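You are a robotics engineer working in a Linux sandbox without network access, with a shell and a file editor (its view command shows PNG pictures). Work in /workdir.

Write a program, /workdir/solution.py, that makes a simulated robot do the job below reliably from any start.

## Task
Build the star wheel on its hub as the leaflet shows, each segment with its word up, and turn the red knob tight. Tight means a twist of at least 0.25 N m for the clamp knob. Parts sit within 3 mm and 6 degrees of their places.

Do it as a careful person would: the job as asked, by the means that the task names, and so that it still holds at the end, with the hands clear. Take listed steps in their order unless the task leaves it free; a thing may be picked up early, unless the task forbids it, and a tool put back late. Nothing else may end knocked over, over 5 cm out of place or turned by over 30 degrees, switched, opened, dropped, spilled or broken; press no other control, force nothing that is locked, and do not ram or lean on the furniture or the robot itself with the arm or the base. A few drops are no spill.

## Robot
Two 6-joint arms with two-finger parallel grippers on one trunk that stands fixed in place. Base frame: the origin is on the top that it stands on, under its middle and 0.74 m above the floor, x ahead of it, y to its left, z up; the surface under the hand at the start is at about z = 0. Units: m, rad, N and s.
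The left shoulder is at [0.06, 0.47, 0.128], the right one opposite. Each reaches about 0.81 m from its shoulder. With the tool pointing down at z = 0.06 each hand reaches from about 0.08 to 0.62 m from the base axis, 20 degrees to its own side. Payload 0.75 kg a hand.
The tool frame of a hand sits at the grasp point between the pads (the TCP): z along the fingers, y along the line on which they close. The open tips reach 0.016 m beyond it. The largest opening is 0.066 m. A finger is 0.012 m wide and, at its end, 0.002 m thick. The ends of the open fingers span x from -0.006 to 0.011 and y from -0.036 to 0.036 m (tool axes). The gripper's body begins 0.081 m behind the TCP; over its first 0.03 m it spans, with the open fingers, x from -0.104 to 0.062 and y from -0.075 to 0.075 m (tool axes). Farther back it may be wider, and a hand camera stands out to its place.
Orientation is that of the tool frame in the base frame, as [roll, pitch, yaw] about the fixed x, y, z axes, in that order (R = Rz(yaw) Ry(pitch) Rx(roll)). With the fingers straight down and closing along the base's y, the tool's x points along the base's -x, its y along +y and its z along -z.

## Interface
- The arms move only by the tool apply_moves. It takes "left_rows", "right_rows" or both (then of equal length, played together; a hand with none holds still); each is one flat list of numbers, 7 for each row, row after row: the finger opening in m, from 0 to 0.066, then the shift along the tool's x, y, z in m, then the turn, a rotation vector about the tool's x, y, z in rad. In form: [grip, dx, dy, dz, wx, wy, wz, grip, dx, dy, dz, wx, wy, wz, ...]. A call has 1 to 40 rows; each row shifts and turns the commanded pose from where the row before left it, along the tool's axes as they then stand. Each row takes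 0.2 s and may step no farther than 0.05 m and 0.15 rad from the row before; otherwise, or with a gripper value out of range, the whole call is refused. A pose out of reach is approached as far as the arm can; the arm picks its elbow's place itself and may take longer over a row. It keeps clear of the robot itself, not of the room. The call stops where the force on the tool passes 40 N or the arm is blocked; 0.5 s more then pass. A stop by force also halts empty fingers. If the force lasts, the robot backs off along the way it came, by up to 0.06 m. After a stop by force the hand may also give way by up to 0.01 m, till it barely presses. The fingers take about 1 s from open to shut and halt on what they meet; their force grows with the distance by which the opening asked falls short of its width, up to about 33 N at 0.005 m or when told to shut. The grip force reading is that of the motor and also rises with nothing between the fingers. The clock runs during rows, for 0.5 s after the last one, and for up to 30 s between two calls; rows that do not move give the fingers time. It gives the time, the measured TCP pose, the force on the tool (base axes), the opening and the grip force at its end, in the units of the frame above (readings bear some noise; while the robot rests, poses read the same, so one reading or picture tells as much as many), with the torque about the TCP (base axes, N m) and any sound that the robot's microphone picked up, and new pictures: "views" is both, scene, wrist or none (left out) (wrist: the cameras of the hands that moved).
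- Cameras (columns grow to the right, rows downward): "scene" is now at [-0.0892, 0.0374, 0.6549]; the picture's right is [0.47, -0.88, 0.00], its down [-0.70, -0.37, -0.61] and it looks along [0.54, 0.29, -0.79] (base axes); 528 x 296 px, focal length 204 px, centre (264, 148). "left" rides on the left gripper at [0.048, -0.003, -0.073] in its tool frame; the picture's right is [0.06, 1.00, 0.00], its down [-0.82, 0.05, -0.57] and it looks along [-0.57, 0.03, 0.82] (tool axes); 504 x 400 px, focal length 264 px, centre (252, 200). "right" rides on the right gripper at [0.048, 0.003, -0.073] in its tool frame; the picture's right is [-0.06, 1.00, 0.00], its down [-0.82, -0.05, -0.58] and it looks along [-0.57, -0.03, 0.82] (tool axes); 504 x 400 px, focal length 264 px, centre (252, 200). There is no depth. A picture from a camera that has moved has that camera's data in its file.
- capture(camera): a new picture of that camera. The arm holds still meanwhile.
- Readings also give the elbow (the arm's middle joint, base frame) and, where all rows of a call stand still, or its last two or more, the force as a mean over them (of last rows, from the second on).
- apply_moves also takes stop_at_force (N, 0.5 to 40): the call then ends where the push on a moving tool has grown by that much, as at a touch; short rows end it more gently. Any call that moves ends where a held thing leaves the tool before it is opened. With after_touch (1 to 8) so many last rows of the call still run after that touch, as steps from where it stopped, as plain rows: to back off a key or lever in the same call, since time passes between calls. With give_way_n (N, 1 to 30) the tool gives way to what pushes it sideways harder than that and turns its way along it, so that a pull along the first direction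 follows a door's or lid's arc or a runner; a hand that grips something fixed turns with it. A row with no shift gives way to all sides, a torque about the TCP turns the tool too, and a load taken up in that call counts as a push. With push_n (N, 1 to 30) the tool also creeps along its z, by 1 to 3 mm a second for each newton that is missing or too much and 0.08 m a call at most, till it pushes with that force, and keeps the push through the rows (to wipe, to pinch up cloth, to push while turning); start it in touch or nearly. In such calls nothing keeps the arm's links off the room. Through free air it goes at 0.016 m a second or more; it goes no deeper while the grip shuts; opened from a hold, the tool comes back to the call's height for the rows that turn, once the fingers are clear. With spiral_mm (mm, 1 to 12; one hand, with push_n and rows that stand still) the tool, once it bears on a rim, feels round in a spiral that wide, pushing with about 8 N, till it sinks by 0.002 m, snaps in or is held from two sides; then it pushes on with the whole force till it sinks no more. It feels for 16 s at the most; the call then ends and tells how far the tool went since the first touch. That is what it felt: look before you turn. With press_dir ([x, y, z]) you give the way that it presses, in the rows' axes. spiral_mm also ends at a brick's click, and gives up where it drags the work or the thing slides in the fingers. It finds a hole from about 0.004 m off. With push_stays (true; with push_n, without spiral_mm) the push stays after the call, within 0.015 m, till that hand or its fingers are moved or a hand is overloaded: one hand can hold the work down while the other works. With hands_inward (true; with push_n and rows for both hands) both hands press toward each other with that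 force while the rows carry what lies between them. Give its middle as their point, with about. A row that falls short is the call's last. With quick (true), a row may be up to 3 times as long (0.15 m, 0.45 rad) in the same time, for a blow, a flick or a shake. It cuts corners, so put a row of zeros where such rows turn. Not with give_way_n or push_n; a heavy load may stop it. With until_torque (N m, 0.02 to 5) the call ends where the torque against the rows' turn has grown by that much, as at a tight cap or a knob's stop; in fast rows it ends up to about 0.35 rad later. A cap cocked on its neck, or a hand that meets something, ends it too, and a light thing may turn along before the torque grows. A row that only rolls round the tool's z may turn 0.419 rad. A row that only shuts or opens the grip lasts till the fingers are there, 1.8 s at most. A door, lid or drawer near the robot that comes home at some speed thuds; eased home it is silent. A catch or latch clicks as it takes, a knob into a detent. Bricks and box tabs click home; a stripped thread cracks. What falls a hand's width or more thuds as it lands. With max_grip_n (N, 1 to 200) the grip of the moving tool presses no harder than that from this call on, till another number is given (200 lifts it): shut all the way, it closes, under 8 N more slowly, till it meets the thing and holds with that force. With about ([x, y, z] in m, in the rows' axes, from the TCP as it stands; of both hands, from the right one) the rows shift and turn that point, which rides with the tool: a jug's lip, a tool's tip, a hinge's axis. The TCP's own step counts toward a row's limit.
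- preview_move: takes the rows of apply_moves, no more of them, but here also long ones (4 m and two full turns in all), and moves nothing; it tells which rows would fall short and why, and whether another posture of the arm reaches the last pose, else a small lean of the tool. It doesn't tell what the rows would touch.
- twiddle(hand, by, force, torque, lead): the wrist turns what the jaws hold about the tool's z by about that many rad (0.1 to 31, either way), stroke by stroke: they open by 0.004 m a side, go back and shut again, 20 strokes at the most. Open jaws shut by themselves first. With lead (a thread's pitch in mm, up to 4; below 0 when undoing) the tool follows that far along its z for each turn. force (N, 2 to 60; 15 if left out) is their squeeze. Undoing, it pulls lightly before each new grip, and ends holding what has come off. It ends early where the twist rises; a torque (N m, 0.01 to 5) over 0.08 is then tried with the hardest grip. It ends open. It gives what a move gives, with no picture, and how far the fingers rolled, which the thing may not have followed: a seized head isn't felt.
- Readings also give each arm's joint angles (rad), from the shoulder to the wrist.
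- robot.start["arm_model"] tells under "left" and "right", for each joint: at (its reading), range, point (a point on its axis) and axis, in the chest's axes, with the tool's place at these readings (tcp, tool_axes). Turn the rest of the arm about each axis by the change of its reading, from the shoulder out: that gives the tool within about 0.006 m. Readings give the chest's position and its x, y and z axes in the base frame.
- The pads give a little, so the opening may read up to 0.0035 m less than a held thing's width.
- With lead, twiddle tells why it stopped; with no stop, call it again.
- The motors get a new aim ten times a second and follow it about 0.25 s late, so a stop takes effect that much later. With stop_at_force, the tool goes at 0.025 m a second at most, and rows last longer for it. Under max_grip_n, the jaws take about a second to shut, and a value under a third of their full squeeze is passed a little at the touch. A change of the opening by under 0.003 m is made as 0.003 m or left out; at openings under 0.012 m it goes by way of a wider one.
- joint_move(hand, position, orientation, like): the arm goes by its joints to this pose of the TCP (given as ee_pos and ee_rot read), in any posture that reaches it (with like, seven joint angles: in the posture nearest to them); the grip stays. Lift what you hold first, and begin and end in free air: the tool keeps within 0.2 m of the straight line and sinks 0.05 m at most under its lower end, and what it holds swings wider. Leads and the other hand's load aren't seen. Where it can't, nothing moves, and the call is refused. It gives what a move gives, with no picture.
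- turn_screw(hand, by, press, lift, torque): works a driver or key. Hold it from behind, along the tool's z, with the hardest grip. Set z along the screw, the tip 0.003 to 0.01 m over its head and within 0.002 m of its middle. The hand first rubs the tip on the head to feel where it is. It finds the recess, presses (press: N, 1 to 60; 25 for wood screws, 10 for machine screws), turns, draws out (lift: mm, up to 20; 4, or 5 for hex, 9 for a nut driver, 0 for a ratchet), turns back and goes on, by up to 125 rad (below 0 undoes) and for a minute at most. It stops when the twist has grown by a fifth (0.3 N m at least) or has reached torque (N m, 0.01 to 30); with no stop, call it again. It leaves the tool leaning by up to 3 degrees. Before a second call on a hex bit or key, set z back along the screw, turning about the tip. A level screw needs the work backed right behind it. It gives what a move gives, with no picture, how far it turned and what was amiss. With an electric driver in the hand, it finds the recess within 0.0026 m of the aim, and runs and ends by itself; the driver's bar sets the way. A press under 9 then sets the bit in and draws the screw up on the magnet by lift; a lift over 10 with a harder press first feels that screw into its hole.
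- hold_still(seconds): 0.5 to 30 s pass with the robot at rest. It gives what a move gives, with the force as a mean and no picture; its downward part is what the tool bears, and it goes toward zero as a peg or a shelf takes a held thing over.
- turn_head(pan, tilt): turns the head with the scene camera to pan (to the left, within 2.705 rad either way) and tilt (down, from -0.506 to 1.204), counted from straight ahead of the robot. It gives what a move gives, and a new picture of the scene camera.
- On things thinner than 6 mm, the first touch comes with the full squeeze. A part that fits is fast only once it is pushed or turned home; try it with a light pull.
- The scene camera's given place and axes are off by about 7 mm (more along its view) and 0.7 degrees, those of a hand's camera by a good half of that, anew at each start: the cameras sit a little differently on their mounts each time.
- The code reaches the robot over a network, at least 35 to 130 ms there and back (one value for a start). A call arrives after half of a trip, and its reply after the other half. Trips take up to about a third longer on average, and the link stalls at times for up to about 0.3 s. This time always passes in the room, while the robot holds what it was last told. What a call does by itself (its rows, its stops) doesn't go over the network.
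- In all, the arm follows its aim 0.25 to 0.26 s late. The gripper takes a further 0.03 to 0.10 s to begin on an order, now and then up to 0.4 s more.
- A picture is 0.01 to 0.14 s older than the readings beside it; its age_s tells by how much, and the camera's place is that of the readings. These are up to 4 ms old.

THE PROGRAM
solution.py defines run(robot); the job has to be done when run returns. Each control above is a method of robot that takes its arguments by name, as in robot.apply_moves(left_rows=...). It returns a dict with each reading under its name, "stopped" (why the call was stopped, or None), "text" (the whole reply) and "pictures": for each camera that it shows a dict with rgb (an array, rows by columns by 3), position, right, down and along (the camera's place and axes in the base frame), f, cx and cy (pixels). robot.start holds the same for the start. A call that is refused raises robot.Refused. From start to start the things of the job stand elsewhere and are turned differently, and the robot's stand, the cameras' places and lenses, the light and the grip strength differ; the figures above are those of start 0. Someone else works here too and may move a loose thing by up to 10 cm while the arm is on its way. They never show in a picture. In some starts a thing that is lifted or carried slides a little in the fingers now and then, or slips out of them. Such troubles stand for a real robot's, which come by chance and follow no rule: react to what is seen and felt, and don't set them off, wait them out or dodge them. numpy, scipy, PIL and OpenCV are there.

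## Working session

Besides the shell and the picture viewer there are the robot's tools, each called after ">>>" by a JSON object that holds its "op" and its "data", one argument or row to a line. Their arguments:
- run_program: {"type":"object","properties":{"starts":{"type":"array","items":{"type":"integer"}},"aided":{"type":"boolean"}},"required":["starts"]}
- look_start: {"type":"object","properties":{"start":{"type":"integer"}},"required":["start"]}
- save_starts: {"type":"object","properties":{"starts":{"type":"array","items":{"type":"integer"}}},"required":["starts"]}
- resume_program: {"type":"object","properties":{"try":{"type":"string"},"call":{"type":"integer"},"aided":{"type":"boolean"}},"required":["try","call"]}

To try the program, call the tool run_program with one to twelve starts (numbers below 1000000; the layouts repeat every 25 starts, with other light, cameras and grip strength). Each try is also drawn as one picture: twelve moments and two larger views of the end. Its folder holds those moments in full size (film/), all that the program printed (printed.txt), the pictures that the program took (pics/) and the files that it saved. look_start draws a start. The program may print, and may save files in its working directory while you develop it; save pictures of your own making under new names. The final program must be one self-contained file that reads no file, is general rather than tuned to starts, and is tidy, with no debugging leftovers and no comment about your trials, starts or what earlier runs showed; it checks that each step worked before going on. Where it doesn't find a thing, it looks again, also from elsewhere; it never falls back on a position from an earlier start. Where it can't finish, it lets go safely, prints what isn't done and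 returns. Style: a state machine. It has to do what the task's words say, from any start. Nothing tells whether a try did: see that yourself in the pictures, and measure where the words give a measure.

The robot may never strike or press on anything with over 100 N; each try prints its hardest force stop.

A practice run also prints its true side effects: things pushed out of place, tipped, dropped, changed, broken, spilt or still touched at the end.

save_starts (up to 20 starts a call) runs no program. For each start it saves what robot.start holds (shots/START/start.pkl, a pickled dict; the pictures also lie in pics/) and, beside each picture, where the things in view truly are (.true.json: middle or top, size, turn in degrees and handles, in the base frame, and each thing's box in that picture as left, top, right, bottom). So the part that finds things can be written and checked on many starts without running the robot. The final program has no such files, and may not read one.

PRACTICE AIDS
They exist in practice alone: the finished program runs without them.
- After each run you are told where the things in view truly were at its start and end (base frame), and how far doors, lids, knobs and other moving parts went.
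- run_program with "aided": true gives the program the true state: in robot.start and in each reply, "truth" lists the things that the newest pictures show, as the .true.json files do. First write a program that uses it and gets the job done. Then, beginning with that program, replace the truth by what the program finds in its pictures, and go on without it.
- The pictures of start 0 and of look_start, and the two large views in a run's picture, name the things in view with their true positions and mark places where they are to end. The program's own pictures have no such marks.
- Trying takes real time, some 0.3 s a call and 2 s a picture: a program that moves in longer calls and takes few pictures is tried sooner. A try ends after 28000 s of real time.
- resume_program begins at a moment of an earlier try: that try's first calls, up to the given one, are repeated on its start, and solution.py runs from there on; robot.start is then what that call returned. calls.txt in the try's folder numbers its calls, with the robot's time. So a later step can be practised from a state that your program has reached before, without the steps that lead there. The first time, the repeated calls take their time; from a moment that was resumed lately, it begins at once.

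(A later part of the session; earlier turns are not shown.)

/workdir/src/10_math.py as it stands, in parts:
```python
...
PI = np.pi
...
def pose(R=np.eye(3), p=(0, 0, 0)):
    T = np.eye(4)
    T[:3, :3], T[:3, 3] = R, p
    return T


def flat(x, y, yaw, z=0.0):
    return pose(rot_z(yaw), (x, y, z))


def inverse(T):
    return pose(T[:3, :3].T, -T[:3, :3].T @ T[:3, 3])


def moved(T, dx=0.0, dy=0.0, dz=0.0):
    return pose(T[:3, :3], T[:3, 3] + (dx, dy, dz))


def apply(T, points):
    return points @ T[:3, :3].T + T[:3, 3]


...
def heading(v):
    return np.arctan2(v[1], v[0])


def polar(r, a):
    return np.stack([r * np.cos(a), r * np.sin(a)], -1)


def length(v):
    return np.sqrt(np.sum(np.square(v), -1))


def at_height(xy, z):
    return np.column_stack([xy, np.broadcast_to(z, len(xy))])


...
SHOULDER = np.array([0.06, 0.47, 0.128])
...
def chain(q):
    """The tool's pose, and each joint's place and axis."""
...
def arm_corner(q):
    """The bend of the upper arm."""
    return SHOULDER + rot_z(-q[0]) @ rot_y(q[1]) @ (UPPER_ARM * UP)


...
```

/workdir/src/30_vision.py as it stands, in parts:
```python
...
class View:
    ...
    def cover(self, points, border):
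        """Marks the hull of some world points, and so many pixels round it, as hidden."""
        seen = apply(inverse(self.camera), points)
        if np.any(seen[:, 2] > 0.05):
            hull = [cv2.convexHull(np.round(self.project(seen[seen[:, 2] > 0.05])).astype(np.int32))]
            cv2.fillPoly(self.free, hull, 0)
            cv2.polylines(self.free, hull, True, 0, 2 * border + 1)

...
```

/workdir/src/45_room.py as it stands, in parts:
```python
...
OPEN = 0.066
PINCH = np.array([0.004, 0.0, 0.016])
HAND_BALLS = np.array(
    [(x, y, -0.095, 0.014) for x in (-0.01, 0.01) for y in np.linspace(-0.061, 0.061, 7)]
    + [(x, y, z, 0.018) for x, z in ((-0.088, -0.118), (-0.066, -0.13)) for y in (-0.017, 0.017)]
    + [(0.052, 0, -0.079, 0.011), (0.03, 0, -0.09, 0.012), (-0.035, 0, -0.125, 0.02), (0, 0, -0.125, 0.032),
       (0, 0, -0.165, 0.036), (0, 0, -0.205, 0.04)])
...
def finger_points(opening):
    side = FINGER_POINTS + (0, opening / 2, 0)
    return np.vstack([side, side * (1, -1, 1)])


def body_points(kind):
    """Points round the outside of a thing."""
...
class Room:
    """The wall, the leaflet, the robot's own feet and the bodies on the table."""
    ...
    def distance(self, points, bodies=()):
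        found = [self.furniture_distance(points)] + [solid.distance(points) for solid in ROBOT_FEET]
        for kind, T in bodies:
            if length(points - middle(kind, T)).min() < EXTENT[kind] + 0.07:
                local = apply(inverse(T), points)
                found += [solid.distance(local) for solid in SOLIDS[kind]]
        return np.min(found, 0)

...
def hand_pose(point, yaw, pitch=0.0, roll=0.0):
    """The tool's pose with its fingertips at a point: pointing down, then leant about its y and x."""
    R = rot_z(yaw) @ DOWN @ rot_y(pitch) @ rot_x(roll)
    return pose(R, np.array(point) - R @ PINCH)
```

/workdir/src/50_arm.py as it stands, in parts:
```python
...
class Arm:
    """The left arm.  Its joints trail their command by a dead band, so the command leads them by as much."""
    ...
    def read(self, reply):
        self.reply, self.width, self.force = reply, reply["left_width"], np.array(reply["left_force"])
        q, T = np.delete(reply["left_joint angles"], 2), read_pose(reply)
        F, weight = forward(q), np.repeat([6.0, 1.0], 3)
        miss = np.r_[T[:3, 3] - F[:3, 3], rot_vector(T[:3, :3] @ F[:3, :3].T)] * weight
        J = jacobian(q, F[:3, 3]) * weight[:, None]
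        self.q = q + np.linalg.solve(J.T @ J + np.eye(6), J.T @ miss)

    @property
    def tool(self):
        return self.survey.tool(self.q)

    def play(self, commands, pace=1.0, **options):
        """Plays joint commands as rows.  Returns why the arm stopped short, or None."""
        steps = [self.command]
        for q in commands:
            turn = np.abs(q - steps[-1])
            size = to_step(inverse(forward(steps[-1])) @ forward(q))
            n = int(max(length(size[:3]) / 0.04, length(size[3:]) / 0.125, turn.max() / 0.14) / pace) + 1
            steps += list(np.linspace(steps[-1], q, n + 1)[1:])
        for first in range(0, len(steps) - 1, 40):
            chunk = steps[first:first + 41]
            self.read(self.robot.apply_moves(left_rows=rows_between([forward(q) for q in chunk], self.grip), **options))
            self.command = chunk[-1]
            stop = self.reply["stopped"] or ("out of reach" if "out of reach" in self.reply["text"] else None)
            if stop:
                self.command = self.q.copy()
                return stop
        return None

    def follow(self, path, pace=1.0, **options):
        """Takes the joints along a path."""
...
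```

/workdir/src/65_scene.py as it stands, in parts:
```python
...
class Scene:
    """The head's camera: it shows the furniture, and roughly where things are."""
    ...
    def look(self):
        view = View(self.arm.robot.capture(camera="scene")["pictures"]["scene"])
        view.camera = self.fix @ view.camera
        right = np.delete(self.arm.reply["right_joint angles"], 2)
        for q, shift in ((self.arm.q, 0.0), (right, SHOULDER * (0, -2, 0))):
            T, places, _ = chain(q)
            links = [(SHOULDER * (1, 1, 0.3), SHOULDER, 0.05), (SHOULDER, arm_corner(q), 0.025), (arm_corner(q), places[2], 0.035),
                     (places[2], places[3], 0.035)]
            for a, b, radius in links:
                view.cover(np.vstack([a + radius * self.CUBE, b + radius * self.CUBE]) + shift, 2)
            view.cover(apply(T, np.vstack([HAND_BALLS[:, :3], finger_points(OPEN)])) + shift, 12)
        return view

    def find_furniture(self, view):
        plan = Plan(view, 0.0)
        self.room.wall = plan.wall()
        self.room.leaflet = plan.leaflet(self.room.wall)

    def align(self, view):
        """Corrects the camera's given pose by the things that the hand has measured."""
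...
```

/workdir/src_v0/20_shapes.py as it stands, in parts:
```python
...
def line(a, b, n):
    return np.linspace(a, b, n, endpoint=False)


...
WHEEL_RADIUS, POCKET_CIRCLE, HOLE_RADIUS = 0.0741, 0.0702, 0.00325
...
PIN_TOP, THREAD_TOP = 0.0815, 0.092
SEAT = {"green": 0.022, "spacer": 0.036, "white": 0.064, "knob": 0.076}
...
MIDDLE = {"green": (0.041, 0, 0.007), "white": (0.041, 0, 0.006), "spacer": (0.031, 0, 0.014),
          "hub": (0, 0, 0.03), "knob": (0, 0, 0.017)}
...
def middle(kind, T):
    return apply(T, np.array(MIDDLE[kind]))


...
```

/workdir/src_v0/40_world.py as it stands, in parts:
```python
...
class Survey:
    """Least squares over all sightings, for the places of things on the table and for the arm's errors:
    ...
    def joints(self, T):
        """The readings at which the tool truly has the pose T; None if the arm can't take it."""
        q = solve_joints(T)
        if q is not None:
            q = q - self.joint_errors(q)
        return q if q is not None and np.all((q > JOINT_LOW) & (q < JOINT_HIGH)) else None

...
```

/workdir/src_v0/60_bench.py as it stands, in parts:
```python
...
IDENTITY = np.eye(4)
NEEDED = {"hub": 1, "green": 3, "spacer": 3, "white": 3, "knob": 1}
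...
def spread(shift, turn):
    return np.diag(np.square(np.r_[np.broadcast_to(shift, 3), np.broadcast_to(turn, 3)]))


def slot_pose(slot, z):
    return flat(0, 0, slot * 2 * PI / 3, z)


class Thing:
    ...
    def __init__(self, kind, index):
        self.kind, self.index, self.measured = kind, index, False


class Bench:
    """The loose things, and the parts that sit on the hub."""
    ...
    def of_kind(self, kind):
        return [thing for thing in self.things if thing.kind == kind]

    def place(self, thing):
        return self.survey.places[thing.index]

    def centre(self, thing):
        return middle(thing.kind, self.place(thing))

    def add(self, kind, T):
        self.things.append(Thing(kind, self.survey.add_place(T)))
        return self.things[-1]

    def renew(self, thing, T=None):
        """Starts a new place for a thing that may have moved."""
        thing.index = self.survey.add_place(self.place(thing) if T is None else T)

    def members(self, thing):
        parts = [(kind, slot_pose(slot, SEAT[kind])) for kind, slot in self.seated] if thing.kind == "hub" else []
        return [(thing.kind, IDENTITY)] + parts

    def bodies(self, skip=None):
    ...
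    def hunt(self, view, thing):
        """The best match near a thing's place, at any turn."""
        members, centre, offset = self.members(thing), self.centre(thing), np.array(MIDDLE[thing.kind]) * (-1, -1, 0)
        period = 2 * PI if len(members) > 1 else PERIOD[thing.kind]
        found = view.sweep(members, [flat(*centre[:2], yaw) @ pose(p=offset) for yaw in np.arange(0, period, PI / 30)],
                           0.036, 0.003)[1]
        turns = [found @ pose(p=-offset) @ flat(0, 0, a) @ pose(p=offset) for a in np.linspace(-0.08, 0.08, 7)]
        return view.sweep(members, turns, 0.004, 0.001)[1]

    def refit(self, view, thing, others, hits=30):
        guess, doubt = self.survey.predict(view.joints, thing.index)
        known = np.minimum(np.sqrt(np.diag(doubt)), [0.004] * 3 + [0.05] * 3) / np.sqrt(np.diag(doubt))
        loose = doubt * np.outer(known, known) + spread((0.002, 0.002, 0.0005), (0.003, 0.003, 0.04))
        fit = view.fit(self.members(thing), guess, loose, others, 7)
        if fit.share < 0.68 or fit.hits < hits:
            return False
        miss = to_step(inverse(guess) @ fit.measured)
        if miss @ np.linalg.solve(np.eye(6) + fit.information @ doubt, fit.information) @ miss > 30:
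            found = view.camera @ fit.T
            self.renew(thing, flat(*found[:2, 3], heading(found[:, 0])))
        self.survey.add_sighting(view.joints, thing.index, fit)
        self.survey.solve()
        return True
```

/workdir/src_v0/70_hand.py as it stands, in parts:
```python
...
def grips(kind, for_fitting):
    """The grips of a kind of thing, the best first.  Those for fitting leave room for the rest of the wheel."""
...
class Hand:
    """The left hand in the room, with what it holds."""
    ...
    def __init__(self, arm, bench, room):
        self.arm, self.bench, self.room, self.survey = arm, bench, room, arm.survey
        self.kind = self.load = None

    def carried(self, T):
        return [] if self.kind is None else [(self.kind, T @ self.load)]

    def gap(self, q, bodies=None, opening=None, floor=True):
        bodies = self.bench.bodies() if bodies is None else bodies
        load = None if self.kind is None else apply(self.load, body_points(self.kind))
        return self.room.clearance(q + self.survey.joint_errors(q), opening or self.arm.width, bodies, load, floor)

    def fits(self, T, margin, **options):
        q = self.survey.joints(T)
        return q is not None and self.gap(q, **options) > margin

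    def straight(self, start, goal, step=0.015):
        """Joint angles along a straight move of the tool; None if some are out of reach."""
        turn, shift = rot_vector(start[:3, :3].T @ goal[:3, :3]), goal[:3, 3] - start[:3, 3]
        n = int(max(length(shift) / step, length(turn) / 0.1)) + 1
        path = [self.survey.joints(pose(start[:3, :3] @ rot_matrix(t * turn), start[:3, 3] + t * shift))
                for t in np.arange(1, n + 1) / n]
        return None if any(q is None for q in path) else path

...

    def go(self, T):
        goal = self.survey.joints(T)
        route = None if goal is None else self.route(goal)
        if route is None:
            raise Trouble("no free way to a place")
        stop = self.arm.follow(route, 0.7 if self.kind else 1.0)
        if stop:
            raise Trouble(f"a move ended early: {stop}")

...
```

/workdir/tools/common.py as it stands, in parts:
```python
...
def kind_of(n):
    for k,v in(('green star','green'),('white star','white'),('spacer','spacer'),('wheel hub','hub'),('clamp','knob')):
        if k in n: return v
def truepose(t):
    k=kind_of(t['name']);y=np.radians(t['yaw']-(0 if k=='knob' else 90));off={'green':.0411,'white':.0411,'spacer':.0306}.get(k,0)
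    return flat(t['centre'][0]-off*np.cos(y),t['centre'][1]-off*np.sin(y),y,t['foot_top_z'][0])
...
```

View /workdir/view/a.png

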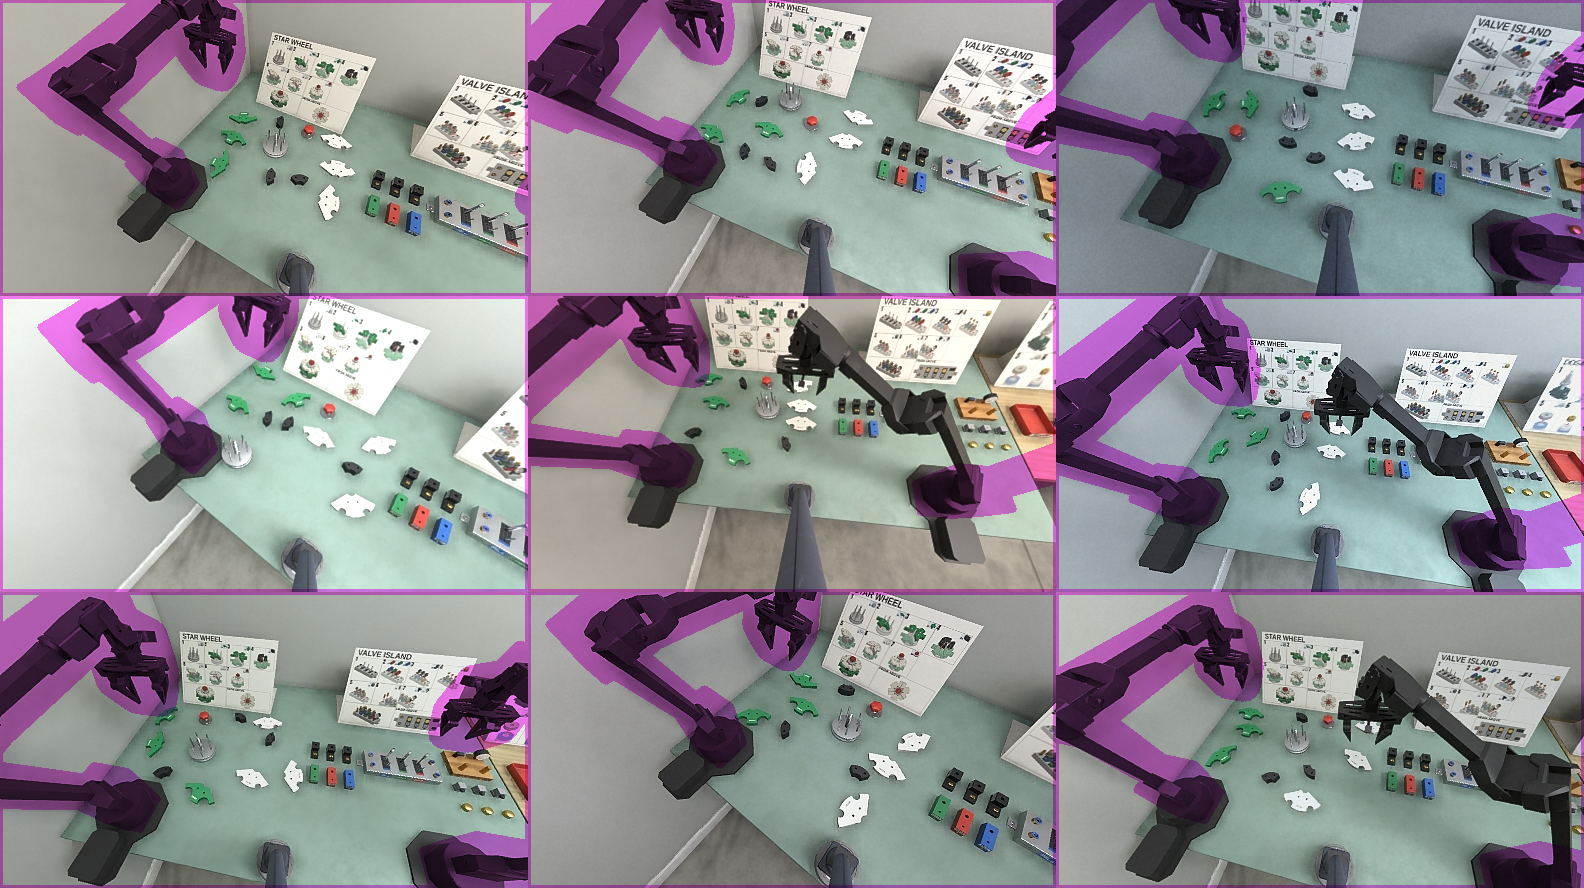

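```bash
cd /workdir && python3 - <<'EOF'
def sub(f,a,b,n=1):
    s=open(f).read();assert a in s,(f,a);open(f,'w').write(s.replace(a,b,n))
s=open('src/65_scene.py').read()
i=s.index('        right = np.delete');j=s.index('        return view')
s=s[:i]+'''        (T, places, _), corner = chain(self.arm.q), arm_corner(self.arm.q)
        for a, b, radius in ((SHOULDER * (1, 1, 0.3), SHOULDER, 0.05), (SHOULDER, corner, 0.022), (corner, places[2], 0.033),
                             (places[2], places[3], 0.033)):
            view.cover(np.vstack([a + radius * self.CUBE, b + radius * self.CUBE]), 2)
        view.cover(apply(T, np.vstack([HAND_BALLS[:, :3], finger_points(OPEN)])), 10)
'''+s[j:]
open('src/65_scene.py','w').write(s)

sub('src/60_bench.py','''    def place(self, thing):''','''    @property
    def hub(self):
        return next(iter(self.of_kind("hub")), None)

    def count_seated(self, kind):
        return sum(part == kind for part, _ in self.seated)

    def next_kind(self):
        """The kind of part that the leaflet asks for now; None once the knob is on."""
        return next((kind for kind in SEAT if self.count_seated(kind) < NEEDED[kind]), None)

    def free_slots(self, kind):
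        """A slot is a turn about the hub's axis, in thirds."""
        return [slot for slot in (np.arange(6) / 2 if kind == "knob" else range(3)) if (kind, slot) not in self.seated]

    def place(self, thing):''')
sub('src/60_bench.py','self.kind, self.index, self.measured = kind, index, False','self.kind, self.index, self.measured, self.failed = kind, index, False, []')
sub('src/60_bench.py','''    def refit(self''','''    def sits(self, view, kind, slot):
        """Whether a picture shows a part down in its place on the hub."""
        to_camera = inverse(view.camera)
        guess = to_camera @ self.place(self.hub) @ slot_pose(slot, SEAT[kind])
        others = [(other, to_camera @ T) for other, T in self.bodies() if not np.allclose(to_camera @ T, guess)]
        fit = view.fit([(kind, IDENTITY)], guess, spread(0.002, 0.02), others, 4)
        shift = length(middle(kind, fit.T) - middle(kind, guess))
        self.last_sits = (fit.share, fit.hits, shift)
        return fit.share > 0.7 and fit.hits > 25 and shift < 0.002

    def refit(self''')
sub('src/70_hand.py','''        self.kind = self.load = None

''','''        self.kind = self.load = self.grip = None

    def holds(self):
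        return self.kind is not None and self.arm.grip == 0 and abs(self.arm.width - self.grip.width) < 0.007

''')
sub('src/70_hand.py','''    def go(self, T):
        goal = self.survey.joints(T)
        route =''','''    def rise(self, height):
        """Goes straight up to a height of the fingertips, or as far toward it as the arm reaches."""
        for share in (1, 0.7, 0.45, 0.25):
            goal = moved(self.arm.tool, dz=share * (height - apply(self.arm.tool, PINCH)[2]))
            if goal[2, 3] > self.arm.tool[2, 3] and self.straight(self.arm.tool, goal):
                return self.shift(goal, 0.012)
        return None

    def go(self, T):
        self.travel(self.survey.joints(T))

    def travel(self, goal):
        route =''')
EOF
cat > src/75_planner.py <<'EOF'


# ---------------------------------------------------------------- choosing grips and places

ENTRY = {"green": PIN_TOP, "spacer": PIN_TOP, "white": PIN_TOP, "knob": THREAD_TOP}
RELEASE = {"green": SEAT["green"] + 0.001, "spacer": SEAT["spacer"] + 0.012, "white": SEAT["white"] + 0.001, "knob": 0.0855}
HOVER = 0.025


class Planner:
    """Finds grips that the arm can take at both ends of a carry, and places to put a thing in between."""
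    MARGIN = 0.004

    def __init__(self, hand):
        self.hand, self.bench, self.room = hand, hand.bench, hand.room
        self.fitting = {kind: grips(kind, True) for kind in SEAT}
        self.fetching = {kind: grips(kind, False) for kind in NEEDED}

    def can_take(self, tool, opening, bodies):
        return all(self.hand.fits(moved(tool, dz=dz), self.MARGIN, bodies=bodies, opening=opening, floor=False, loaded=False)
                   for dz in (0, 0.05, 0.025))

    def can_seat(self, kind, hub, slot, tool, turns=(0,)):
        """Whether a part can go into a slot, with the tool at the given pose in the part's frame."""
        wheel = [(part, hub @ T) for part, T in self.bench.members_of("hub")]
        opening = self.fitting[kind][0].width + SLACK[kind]
        return all(self.hand.fits(hub @ slot_pose(slot, z) @ flat(0, 0, turn) @ tool, self.MARGIN, bodies=[], opening=opening, loaded=False)
                   for z in (RELEASE[kind], ENTRY[kind] + HOVER) for turn in turns) \
            and self.hand.fits(hub @ slot_pose(slot, RELEASE[kind]) @ tool, -0.002, bodies=wheel, opening=opening, loaded=False)

    def seatings(self, kind, hub, slots):
        """The pairs of grip and slot that the arm can serve, the best grips first."""
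        return ((grip, slot) for grip in self.fitting[kind] for slot in slots
                if self.can_seat(kind, hub, slot, grip.tool, (0.1, -0.1)))

    def can_screw(self, hub):
        tools = (hand_pose(hub[:3, 3] + (0, 0, 0.085), heading(hub[:3, 3] - SHOULDER) + a) for a in np.linspace(-2.4, 2.4, 7))
        return all(self.hand.fits(tool, self.MARGIN, bodies=[], opening=0.052, loaded=False) for tool in tools)

    def hub_serves(self, hub):
        """Whether the rest of the job can be done with the hub at this pose."""
        for kind in SEAT:
            slots = self.bench.free_slots(kind)
            for group in [slots] if kind == "knob" else [[slot] for slot in slots]:
                if self.bench.count_seated(kind) < NEEDED[kind] and not any(self.seatings(kind, hub, group)):
                    return False
        return self.can_screw(hub)

    def fitting_plan(self, kind):
        """A loose part and a grip with which it can go straight onto the hub; None if there is none."""
        hub, best = self.bench.place(self.bench.hub), (np.inf, None)
        for grip, _ in self.seatings(kind, hub, self.bench.free_slots(kind)):
            if grip.cost > best[0]:
                break
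            for thing in self.bench.of_kind(kind):
                cost = grip.cost + thing.failed.count(grip)
                if cost < best[0] and self.can_take(self.bench.place(thing) @ grip.tool, grip.opening, self.bench.bodies(thing)):
                    best = (cost, (thing, grip))
        return best[1]

    def slot_for_load(self):
        kind, hub, tool = self.hand.kind, self.bench.place(self.bench.hub), inverse(self.hand.load)
        slots = [slot for slot in self.bench.free_slots(kind) if self.can_seat(kind, hub, slot, tool)]
        rolls = [abs(self.hand.survey.joints(hub @ slot_pose(slot, RELEASE[kind]) @ tool)[5] - self.hand.arm.q[5]) for slot in slots]
        return slots[int(np.argmin(rolls))] if slots else None

    def free_places(self, kind, near, bodies):
        """Flat poses with room round them, those closest to a pose first."""
        offset, points = np.array(MIDDLE[kind]) * (-1, -1, 0), body_points(kind) + (0, 0, 0.001)
        start, yaw = middle(kind, near), heading(near[:, 0])
        if kind == "hub":
            points = np.vstack([points] + [at_height(polar(WHEEL_RADIUS, line(0, 2 * PI, 24)), z) for z in (0.022, 0.05)])
            shifts = itertools.product(np.arange(-10, 11) * 0.015, np.arange(-10, 11) * 0.015, (0, 0.25, -0.25, 0.45, -0.45))
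        else:
            shifts = itertools.product(np.arange(-20, 21) * 0.02, np.arange(-20, 21) * 0.02, np.arange(-8, 9) * PI / 8)
        shifts = np.array(list(shifts))
        xy = start[:2] + shifts[:, :2]
        reach = length(xy - SHOULDER[:2])
        usable = (reach > 0.19) & (reach < 0.52) & (xy[:, 0] > 0.1) & (xy[:, 1] > min(0.02, start[1]))
        usable[usable] = self.room.distance(at_height(xy[usable], 0.008), bodies) > 0.025
        cost = length(shifts[:, :2]) + 0.04 * np.abs(shifts[:, 2])
        for k in np.flatnonzero(usable)[np.argsort(cost[usable])]:
            T = flat(*xy[k], yaw + shifts[k, 2]) @ pose(p=offset)
            if self.room.distance(apply(T, points), bodies).min() > 0.012:
                yield T

    def good_places(self, kind, near, bodies):
        """Free places from which the job can go on well."""
        if kind == "hub":
            return (T for T in self.free_places(kind, near, bodies) if self.hub_serves(T))
        easy = list(dict.fromkeys(grip for grip, _ in itertools.islice(
            self.seatings(kind, self.bench.place(self.bench.hub), self.bench.free_slots(kind)), 8)))[:3]
        return (T for T in self.free_places(kind, near, bodies)
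                if any(all(self.can_take(T @ flat(0, dy, 0) @ grip.tool, grip.opening + 0.006, bodies) for dy in (0.004, -0.004))
                       for grip in easy))

    def fetching_plan(self, things):
        """A thing, a grip and a better place to bring it to; None if there is none."""
        for thing in things:
            T, bodies = self.bench.place(thing), self.bench.bodies(thing)
            usable = (grip for grip in sorted(self.fetching[thing.kind], key=lambda grip: grip.cost + thing.failed.count(grip))
                      if self.can_take(T @ grip.tool, grip.opening, bodies))
            usable = list(itertools.islice(usable, 6))
            places = list(itertools.islice(self.good_places(thing.kind, T, bodies), 3 if thing.kind == "hub" else 60)) if usable else []
            for grip, place in itertools.product(usable, places):
                if self.can_take(place @ grip.tool, grip.opening, bodies):
                    return thing, grip, place
        return None

    def place_for_load(self, near):
        """Where to put down what the hand holds: a good place if there is one, else any."""
        kind, tool, bodies = self.hand.kind, inverse(self.hand.load), self.bench.bodies()
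        good = itertools.islice(self.good_places(kind, near, bodies), 150) if self.bench.hub else ()
        return next((T for T in itertools.chain(good, self.free_places(kind, near, bodies))
                     if self.can_take(T @ tool, self.hand.grip.opening, bodies)), None)
EOF
python3 - <<'EOF'
def sub(f,a,b,n=1):
    s=open(f).read();assert a in s,(f,a);open(f,'w').write(s.replace(a,b,n))
sub('/workdir/src/75_planner.py','HOVER = 0.025','SLACK = {"green": 0.014, "spacer": 0.008, "white": 0.014, "knob": 0.014}\nHOVER = 0.025')
sub('/workdir/src/60_bench.py','''    def members(self, thing):
        parts = [(kind, slot_pose(slot, SEAT[kind])) for kind, slot in self.seated] if thing.kind == "hub" else []
        return [(thing.kind, IDENTITY)] + parts
''','''    def members_of(self, kind):
        """The bodies that make up a thing.  The knob turns, so it is left out of the hub's."""
        parts = [(part, slot_pose(slot, SEAT[part])) for part, slot in self.seated if kind == "hub" and part != "knob"]
        return [(kind, IDENTITY)] + parts

    def members(self, thing):
        return self.members_of(thing.kind)
''')
sub('/workdir/src/70_hand.py','''    def gap(self, q, bodies=None, opening=None, floor=True):
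        bodies = self.bench.bodies() if bodies is None else bodies
        load = None if self.kind is None else apply(self.load, body_points(self.kind))
''','''    def gap(self, q, bodies=None, opening=None, floor=True, loaded=True):
        bodies = self.bench.bodies() if bodies is None else bodies
        load = apply(self.load, body_points(self.kind)) if self.kind and loaded else None
''')
EOF
cat > tools/t19.py <<'EOF'
"kinematic dry run of the planner over the layouts"
from common import *
class R:
    def __init__(s,st): s.start=st
    def capture(s,camera): return s.start
P0=None
def setup(i):
    global P0
    s=pickle.load(open(f'shots/{i}/start.pkl','rb'));t=[x for x in json.load(open(f'shots/{i}/pics/000_scene.true.json'))['things'] if kind_of(x['name'])]
    S=Survey();a=Arm(R(s),S);B=Bench(S);room=Room();sc=Scene(a,B,room);v=sc.look();sc.find_furniture(v)
    for x in t: B.add(kind_of(x['name']),truepose(x)).measured=True
    sc.align(v);H=Hand(a,B,room)
    if P0 is None: P0=Planner(H)
    P0.hand,P0.bench,P0.room=H,B,room
    return S,a,B,H,P0
def dry(S,a,B,H,P):
    o='';n=0
    while B.next_kind() and n<20:
        kind=B.next_kind();t0=time.time();n+=1
        plan=P.fitting_plan(kind)
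        if plan:
            t,g=plan;H.kind=kind;H.load=inverse(g.tool);slot=P.slot_for_load();H.kind=None;B.things.remove(t);B.seated.append((kind,slot));o+=f' {kind[0]}{g.cost:.1f}'
        else:
            hubok=any(P.seatings(kind,B.place(B.hub),B.free_slots(kind)))
            plan=P.fetching_plan(B.of_kind(kind) if hubok else [B.hub])
            if not plan: o+=f' STUCK {kind} {hubok} '+str([(B.centre(t).round(2),round(np.degrees(heading(B.place(t)[:,0])))) for t in B.of_kind(kind)]);break
            t,g,T=plan;o+=f' [F {t.kind} {g.cost:.1f} d={length(middle(t.kind,T)-B.centre(t)):.2f}]';B.renew(t,T)
        if time.time()-t0>2: o+=f'({time.time()-t0:.0f}s)'
    return o+('' if P.can_screw(B.place(B.hub)) else ' NOSCREW')
if __name__=='__main__':
    for i in range(25): print(i,dry(*setup(i)),flush=True)
EOF
time python3 tools/t19.py
```

```text
0  g0.0 g0.0 g1.1 s0.0 s0.0 s0.0 w0.0 w0.3 w0.3 k0.0
1  g0.0 g0.0 [F green 1.7 d=0.06] g0.0 s0.0 s0.0 s0.2 w0.0 w0.0 [F white 1.1 d=0.15] w0.0 k0.0
2  g0.0 g0.0 g0.3 s0.0 s0.0 s0.2 w0.0 w0.0 w0.0 k0.2
3  g0.0 g0.0 g0.3 s0.0 s0.0 s0.0 w0.0 w0.0 w0.3 k0.0
4  g0.2 [F hub 0.5 d=0.08](13s) g0.3 g0.3 s0.0 s0.2 s0.2 w0.0 w0.3 [F white 0.5 d=0.13] w1.0 k0.2
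5  g0.0 g0.2 [F green 0.3 d=0.04] g0.0 s0.0 s0.0 s0.0 w0.0 w0.0 w0.6 k0.0
6  g0.0 g0.0 g0.3 s0.0 s0.0 s0.0 w0.0 w0.0 w0.3 k0.0
7  g0.0 g0.3 [F green 0.3 d=0.03] g0.0 s0.0 s0.0 s0.0 w0.0 w0.0 w0.3 k0.0
8  g0.0 g0.0 g0.3 s0.0 s0.0 s0.0 w0.0 w0.0 w0.6 k0.2
9  g0.0 g0.0 g0.5 s0.0 s0.0 s0.3 w0.0 w0.0 w0.7 k0.0
10  g0.0 g0.2 g1.4 s0.0 s0.0 s0.2 w0.0 w0.0 w0.9 k0.0
11  g0.0 g0.0 g0.3 s0.0 s0.0 s0.0 w0.0 w0.0 w0.3 k0.0
12  g0.0 g0.0 g0.3 s0.0 s0.0 s0.0 w0.0 w0.0 [F white 1.0 d=0.15] w0.0 k0.0
13  g0.0 g0.0 g0.2 s0.0 s0.0 s0.7 w0.0 w0.0 w0.0 k0.0
14  g0.0 g0.0 g0.2 s0.0 s0.0 s0.2 w0.0 w0.2 [F white 0.6 d=0.18] w0.0 k0.0
15  g0.0 g0.0 g0.0 s0.0 s0.0 s0.2 w0.0 w0.0 w0.2 k0.0
16  g0.0 g0.0 g0.3 s0.0 s0.0 s0.0 w0.0 w0.0 w0.3 k0.0
17  g0.0 g0.0 g0.3 s0.0 s0.0 s0.0 w0.0 w0.0 w0.6 k0.0
18  g0.0 g0.0 g0.3 s0.0 s0.0 s0.3 w0.0 w0.0 w0.3 k0.0
19  g0.0 g0.0 g0.4 s0.0 s0.0 s0.0 w0.0 w0.0 w0.0 k0.0
20  g0.0 g0.3 [F green 0.3 d=0.04] g0.0 s0.0 s0.0 s0.0 w0.0 w0.0 w0.6 k0.0
21  g0.0 g0.0 g0.3 s0.0 s0.0 s0.0 w0.0 w0.0 [F white 0.7 d=0.22] w0.0 k0.0
22  g0.0 g0.2 g0.3 s0.0 s0.0 s0.0 w0.3 w1.0 [F white 0.7 d=0.10] w0.0 k0.0
23  g0.0 g0.0 g0.3 s0.0 s0.0 s0.3 w0.0 w0.0 w0.2 k0.0
24  g0.0 g0.0 g1.0 s0.0 s0.0 s0.0 w0.0 w0.0 [F white 1.8 d=0.20] w0.3 k0.0
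real	0m33.020s
user	0m32.930s
sys	0m0.236s
```

```bash
cd /workdir && ls src tools exp runs | head -100 && wc -l src/*.py && cat src/10_math.py src/20_shapes.py
```

```text
exp:
e1.py
e10.py
e11.py
e2.py
e3.py
e4.py
e5.py
e6.py
e7.py
e8.py
e9.py
k16.py
k2.py
kin.py
lib0.py
lib1.py
vis0.py

runs:
002_start1
004_start0
005_start0
006_start0
007_start0
007_start3
008_start3
009_start0
010_start0
011_start16
011_start2
012_start16
013_start16
014_start16
015_start0
015_start25
016_start16
017_start16

src:
10_math.py
20_shapes.py
30_vision.py
35_spots.py
40_world.py
45_room.py
50_arm.py
60_bench.py
65_scene.py
70_hand.py
75_planner.py
95_debug.py

tools:
ba.py
common.py
kfit.py
lay.py
lay2.py
mont.py
t1.py
t10.py
t11.py
t12.py
t13.py
t14.py
t15.py
t16.py
t17.py
t18.py
t19.py
t2.py
t3.py
t4.py
t5.py
t6.py
t7.py
t8.py
t9.py
  146 src/10_math.py
  155 src/20_shapes.py
  138 src/30_vision.py
   73 src/35_spots.py
   89 src/40_world.py
   78 src/45_room.py
  143 src/50_arm.py
  132 src/60_bench.py
   61 src/65_scene.py
  164 src/70_hand.py
  116 src/75_planner.py
   18 src/95_debug.py
 1313 total
"""Builds the star wheel on its hub with the left arm and turns the clamp knob tight.

The scene camera finds the things roughly.  The hand camera measures them by their edges, and the same
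measurements calibrate the arm.  Job, at the end of the file, is the state machine.
"""
import itertools

import cv2
import numpy as np
from scipy.spatial.transform import Rotation

PI = np.pi
UP = np.array([0.0, 0.0, 1.0])
DOWN = np.diag([-1.0, 1.0, -1.0])


# ---------------------------------------------------------------- poses

def rot_x(a):
    c, s = np.cos(a), np.sin(a)
    return np.array([[1.0, 0, 0], [0, c, -s], [0, s, c]])


def rot_y(a):
    c, s = np.cos(a), np.sin(a)
    return np.array([[c, 0, s], [0, 1.0, 0], [-s, 0, c]])


def rot_z(a):
    c, s = np.cos(a), np.sin(a)
    return np.array([[c, -s, 0], [s, c, 0], [0, 0, 1.0]])


def rot_matrix(vector):
    return cv2.Rodrigues(np.array(vector, float))[0]


def rot_vector(R):
    return Rotation.from_matrix(R).as_rotvec()


def pose(R=np.eye(3), p=(0, 0, 0)):
    T = np.eye(4)
    T[:3, :3], T[:3, 3] = R, p
    return T


def flat(x, y, yaw, z=0.0):
    return pose(rot_z(yaw), (x, y, z))


def inverse(T):
    return pose(T[:3, :3].T, -T[:3, :3].T @ T[:3, 3])


def moved(T, dx=0.0, dy=0.0, dz=0.0):
    return pose(T[:3, :3], T[:3, 3] + (dx, dy, dz))


def apply(T, points):
    return points @ T[:3, :3].T + T[:3, 3]


def from_step(step):
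    return pose(rot_matrix(step[3:]), step[:3])


def to_step(T):
    return np.r_[T[:3, 3], rot_vector(T[:3, :3])]


def adjoint(T):
    """Carries a small step (shift, turn) from the frame T into the frame that T is given in."""
    x, y, z = T[:3, 3]
    A = np.zeros((6, 6))
    A[:3, :3] = A[3:, 3:] = T[:3, :3]
    A[:3, 3:] = np.array([[0, -z, y], [z, 0, -x], [-y, x, 0]]) @ T[:3, :3]
    return A


def heading(v):
    return np.arctan2(v[1], v[0])


def polar(r, a):
    return np.stack([r * np.cos(a), r * np.sin(a)], -1)


def length(v):
    return np.sqrt(np.sum(np.square(v), -1))


def at_height(xy, z):
    return np.column_stack([xy, np.broadcast_to(z, len(xy))])


# ---------------------------------------------------------------- the left arm's kinematics

SHOULDER = np.array([0.06, 0.47, 0.128])
UPPER_ARM = np.array([0.05955, 0.0, 0.3])
FOREARM, HAND = 0.3, 0.2
JOINT_LOW = np.array([-2.9, -1.72, 0.33, -2.9, 0.15, -2.9])
JOINT_HIGH = np.array([2.9, 1.13, 3.0, 2.9, 2.11, 2.9])


def chain(q):
    """The tool's pose, and each joint's place and axis."""
    waist = rot_z(-q[0])
    fore = waist @ rot_y(q[1] + q[2])
    rolled = fore @ rot_z(-q[3])
    R = rolled @ rot_y(q[4]) @ rot_z(-q[5])
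    elbow = SHOULDER + waist @ rot_y(q[1]) @ UPPER_ARM
    wrist = elbow + FOREARM * fore[:, 2]
    places = np.array([SHOULDER, SHOULDER, elbow, wrist, wrist, wrist])
    axes = np.array([-UP, waist[:, 1], waist[:, 1], -fore[:, 2], rolled[:, 1], -R[:, 2]])
    return pose(R, wrist + HAND * R[:, 2]), places, axes


def forward(q):
    return chain(q)[0]


def arm_corner(q):
    """The bend of the upper arm."""
    return SHOULDER + rot_z(-q[0]) @ rot_y(q[1]) @ (UPPER_ARM * UP)


def solve_joints(T):
    """Joint angles for a tool pose, elbow up; None if it is too far away."""
    w = T[:3, 3] - HAND * T[:3, 2] - SHOULDER
    upper, crank = length(UPPER_ARM), np.arctan2(UPPER_ARM[0], UPPER_ARM[2])
    c = (w @ w - upper ** 2 - FOREARM ** 2) / (2 * upper * FOREARM)
    if abs(c) > 1:
        return None
    bend = np.arccos(c)
    lean = np.arctan2(length(w[:2]), w[2]) - np.arctan2(FOREARM * np.sin(bend), upper + FOREARM * c)
    M = (rot_z(heading(w)) @ rot_y(lean + bend)).T @ T[:3, :3]
    return np.array([-heading(w), lean - crank, bend + crank, -np.arctan2(M[1, 2], M[0, 2]),
                     np.arccos(np.clip(M[2, 2], -1, 1)), -np.arctan2(M[2, 1], -M[2, 0])])


def jacobian(q, point):
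    """How a point that rides with the tool shifts, and how the tool turns, with each joint."""
    _, places, axes = chain(q)
    return np.vstack([np.cross(axes, point - places).T, axes.T])


# ---------------------------------------------------------------- shapes of the things
# A thing's frame has z up from its underside; a wheel part has its origin on the wheel's axis, x outward.

FOCAL = 264.0
SKIN = 0.0003


def slab_span(points, rays, z0, z1):
    """The stretch (0 to 1) of each ray that runs between two heights."""
    rise = np.where(np.abs(rays[:, 2]) < 1e-9, 1e-9, rays[:, 2])
    a, b = (z0 + SKIN - points[:, 2]) / rise, (z1 - SKIN - points[:, 2]) / rise
    return np.clip(np.minimum(a, b), 0, 1), np.clip(np.maximum(a, b), 0, 1)


def rim_edges(xy, normal, z0, z1, eye, both=True):
    """Points and directions on the two rims of an upright wall, where they show as separate edges."""
    near, far = (z1, z0) if eye[2] > (z0 + z1) / 2 else (z0, z1)
    tangent = at_height(normal[:, ::-1] * (-1, 1), 0.0)
    wall = np.sum((eye[:2] - xy) * normal, 1) * (z1 - z0) * FOCAL / length(eye - at_height(xy, near)) ** 2
    first, second = (wall < 0.3) | (wall > 2.7), (wall > 2.7) & both
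    return [(at_height(xy[first], near), tangent[first]), (at_height(xy[second], far), tangent[second])]


def slab_distance(sideways, z, z0, z1):
    upward = np.maximum(z0 - z, z - z1)
    return np.hypot(np.maximum(sideways, 0), np.maximum(upward, 0)) + np.minimum(np.maximum(sideways, upward), 0)


class Prism:
    """An outline (anticlockwise) drawn up from z0 to z1, with round holes."""
    CELL, HALF = 0.0004, 320

    def __init__(self, outline, z0, z1, holes=()):
        self.outline, self.z0, self.z1 = outline, z0, z1
        side = np.roll(outline, -1, 0) - outline
        self.middles, self.normals = outline + side / 2, side[:, ::-1] * (1, -1) / length(side)[:, None]
        ring = polar(1.0, np.arange(10) * PI / 5)
        self.hole_rims = np.reshape([np.array(hole) + HOLE_RADIUS * ring for hole in holes], (-1, 2))
        self.hole_ways = at_height(np.tile(ring[:, ::-1] * (1, -1), (len(holes), 1)), 0.0)
        mask = np.zeros((2 * self.HALF, 2 * self.HALF), np.uint8)
        cv2.fillPoly(mask, [np.round((outline / self.CELL + self.HALF) * 16).astype(np.int32)], 1, shift=4)
        outside, inside = (cv2.distanceTransform(m, cv2.DIST_L2, 5) for m in (1 - mask, mask))
        self.field = (outside - inside) * self.CELL

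    def sideways(self, xy):
        cell = np.clip(np.round(xy / self.CELL) + self.HALF, 0, 2 * self.HALF - 1).astype(int)
        return self.field[cell[..., 1], cell[..., 0]]

    def distance(self, points):
        return slab_distance(self.sideways(points[..., :2]), points[..., 2], self.z0, self.z1)

    def edges(self, eye):
        facing = np.sum((eye[:2] - self.middles) * self.normals, 1) > 0
        corners = self.outline[facing != np.roll(facing, 1)]
        heights = np.linspace(self.z0, self.z1, 3 + int((self.z1 - self.z0) / 0.005))[1:-1]
        found = rim_edges(self.middles, self.normals, self.z0, self.z1, eye)
        found += [(at_height(corners, z), np.tile(UP, (len(corners), 1))) for z in heights]
        if not self.z0 < eye[2] < self.z1:
            found.append((at_height(self.hole_rims, self.z1 if eye[2] > self.z0 else self.z0), self.hole_ways))
        return found

    def hides(self, points, eye):
        rays = eye - points
        t0, t1 = slab_span(points, rays, self.z0, self.z1)
        t = t0[:, None] + (t1 - t0)[:, None] * np.linspace(0, 1, 12)
        return (t1 > t0) & (self.sideways(points[:, None, :2] + t[..., None] * rays[:, None, :2]).min(1) < -0.0007)


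class Rods:
    """Equal upright cylinders, with so many edge points on each flank and on each rim."""

    def __init__(self, radius, z0, z1, flank, rim, centres=((0.0, 0.0),), both_rims=True):
        self.radius, self.z0, self.z1, self.centres = radius, z0, z1, np.array(centres)
        self.heights, self.both_rims = np.linspace(z0, z1, 2 * flank + 1)[1::2], both_rims
        self.ring = polar(1.0, np.linspace(0, 2 * PI, rim, endpoint=False))

    def distance(self, points):
        sideways = length(points[..., None, :2] - self.centres).min(-1) - self.radius
        return slab_distance(sideways, points[..., 2], self.z0, self.z1)

    def edges(self, eye):
        normals = np.tile(self.ring, (len(self.centres), 1))
        rims = np.repeat(self.centres, len(self.ring), 0) + self.radius * normals
        found = rim_edges(rims, normals, self.z0, self.z1, eye, self.both_rims)
        away = eye[:2] - self.centres
        seen = length(away) > max(1.2 * self.radius, 0.12 * abs(eye[2] - self.z1))
        for sign in (1, -1):
            angles = heading(away[seen].T) + sign * np.arccos(self.radius / length(away[seen]))
            xy = np.repeat(self.centres[seen] + polar(self.radius, angles), len(self.heights), 0)
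            found.append((at_height(xy, np.tile(self.heights, seen.sum())), np.tile(UP, (len(xy), 1))))
        return found

    def hides(self, points, eye):
        rays = eye - points
        t0, t1 = slab_span(points, rays, self.z0, self.z1)
        start, run = points[None, :, :2] - self.centres[:, None], rays[:, :2]
        t = np.clip(-np.sum(start * run, -1) / (np.sum(run * run, 1) + 1e-12), t0, t1)
        return (t1 > t0) & (length(start + t[..., None] * run).min(0) < self.radius - SKIN)


def line(a, b, n):
    return np.linspace(a, b, n, endpoint=False)


def arc(radius, a0, a1, n, centre=(0.0, 0.0)):
    return polar(radius, line(a0, a1, n)) + centre


def sector(rim, tip, n, corner, notch):
    """Closes half of a rim by its radial side and the notch round the post, and mirrors it."""
    half = np.vstack([rim, line(tip, corner, n), line(corner, notch, 3), line(notch, (notch[0], 0), 2)])
    return np.vstack([half, [(notch[0], 0)], (half * (1, -1))[:0:-1]])


def segment_outline(pocket_radius):
    pocket, span = polar(POCKET_CIRCLE, PI / 6), 1.0355
    mouth = np.arccos((WHEEL_RADIUS ** 2 + POCKET_CIRCLE ** 2 - pocket_radius ** 2) / (2 * WHEEL_RADIUS * POCKET_CIRCLE))
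    first, last = (heading(polar(WHEEL_RADIUS, PI / 6 + a) - pocket) for a in (-mouth, mouth))
    rim = np.vstack([arc(WHEEL_RADIUS, 0, PI / 6 - mouth, 9), arc(pocket_radius, first, last - 2 * PI, 16, pocket),
                     arc(WHEEL_RADIUS, PI / 6 + mouth, span, 8)])
    return sector(rim, polar(WHEEL_RADIUS, span), 20, (0.0082, 0.0123), (0.014, 0.005))


def knob_outline():
    a = np.arange(48) * PI / 24
    return polar(0.0195 - 0.00144 * np.cos(6 * a), a)


WHEEL_RADIUS, POCKET_CIRCLE, HOLE_RADIUS = 0.0741, 0.0702, 0.00325
HOLES = ((0.032, 0.01425), (0.032, -0.01425))
PINS = [(rot_z(k * 2 * PI / 3) @ (*hole, 0))[:2] for k in range(3) for hole in HOLES]
PIN_TOP, THREAD_TOP = 0.0815, 0.092
SEAT = {"green": 0.022, "spacer": 0.036, "white": 0.064, "knob": 0.076}
SOLIDS = {
    "green": [Prism(segment_outline(0.01915), 0, 0.014, HOLES)],
    "white": [Prism(segment_outline(0.0115), 0, 0.012, HOLES)],
    "spacer": [Prism(sector(arc(0.0458, 0, 0.727, 14), polar(0.0458, 0.727), 11, (0.0152, 0.0134), (0.0196, 0.0047)),
                     0, 0.028, HOLES)],
    "hub": [Rods(0.0488, 0, 0.022, 0, 72, both_rims=False), Rods(0.008, 0.022, 0.0725, 10, 12),
            Rods(0.0049, 0.0725, 0.0915, 5, 12), Rods(0.0029, 0.022, 0.078, 10, 0, PINS),
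            Rods(0.0017, 0.078, PIN_TOP, 0, 6, PINS, both_rims=False)],
    "knob": [Rods(0.0287, 0, 0.0041, 0, 48), Rods(0.0095, 0.0041, 0.021, 3, 0), Prism(knob_outline(), 0.021, 0.034)],
}
MIDDLE = {"green": (0.041, 0, 0.007), "white": (0.041, 0, 0.006), "spacer": (0.031, 0, 0.014),
          "hub": (0, 0, 0.03), "knob": (0, 0, 0.017)}
EXTENT = {"green": 0.072, "white": 0.072, "spacer": 0.037, "hub": 0.065, "knob": 0.034}
PERIOD = {"green": 2 * PI, "white": 2 * PI, "spacer": 2 * PI, "hub": 2 * PI / 3, "knob": PI / 3}


def middle(kind, T):
    return apply(T, np.array(MIDDLE[kind]))


LEAFLET_WIDTH, LEAFLET_HEIGHT, LEAFLET_RUN = 0.42, 0.265, 0.134
```

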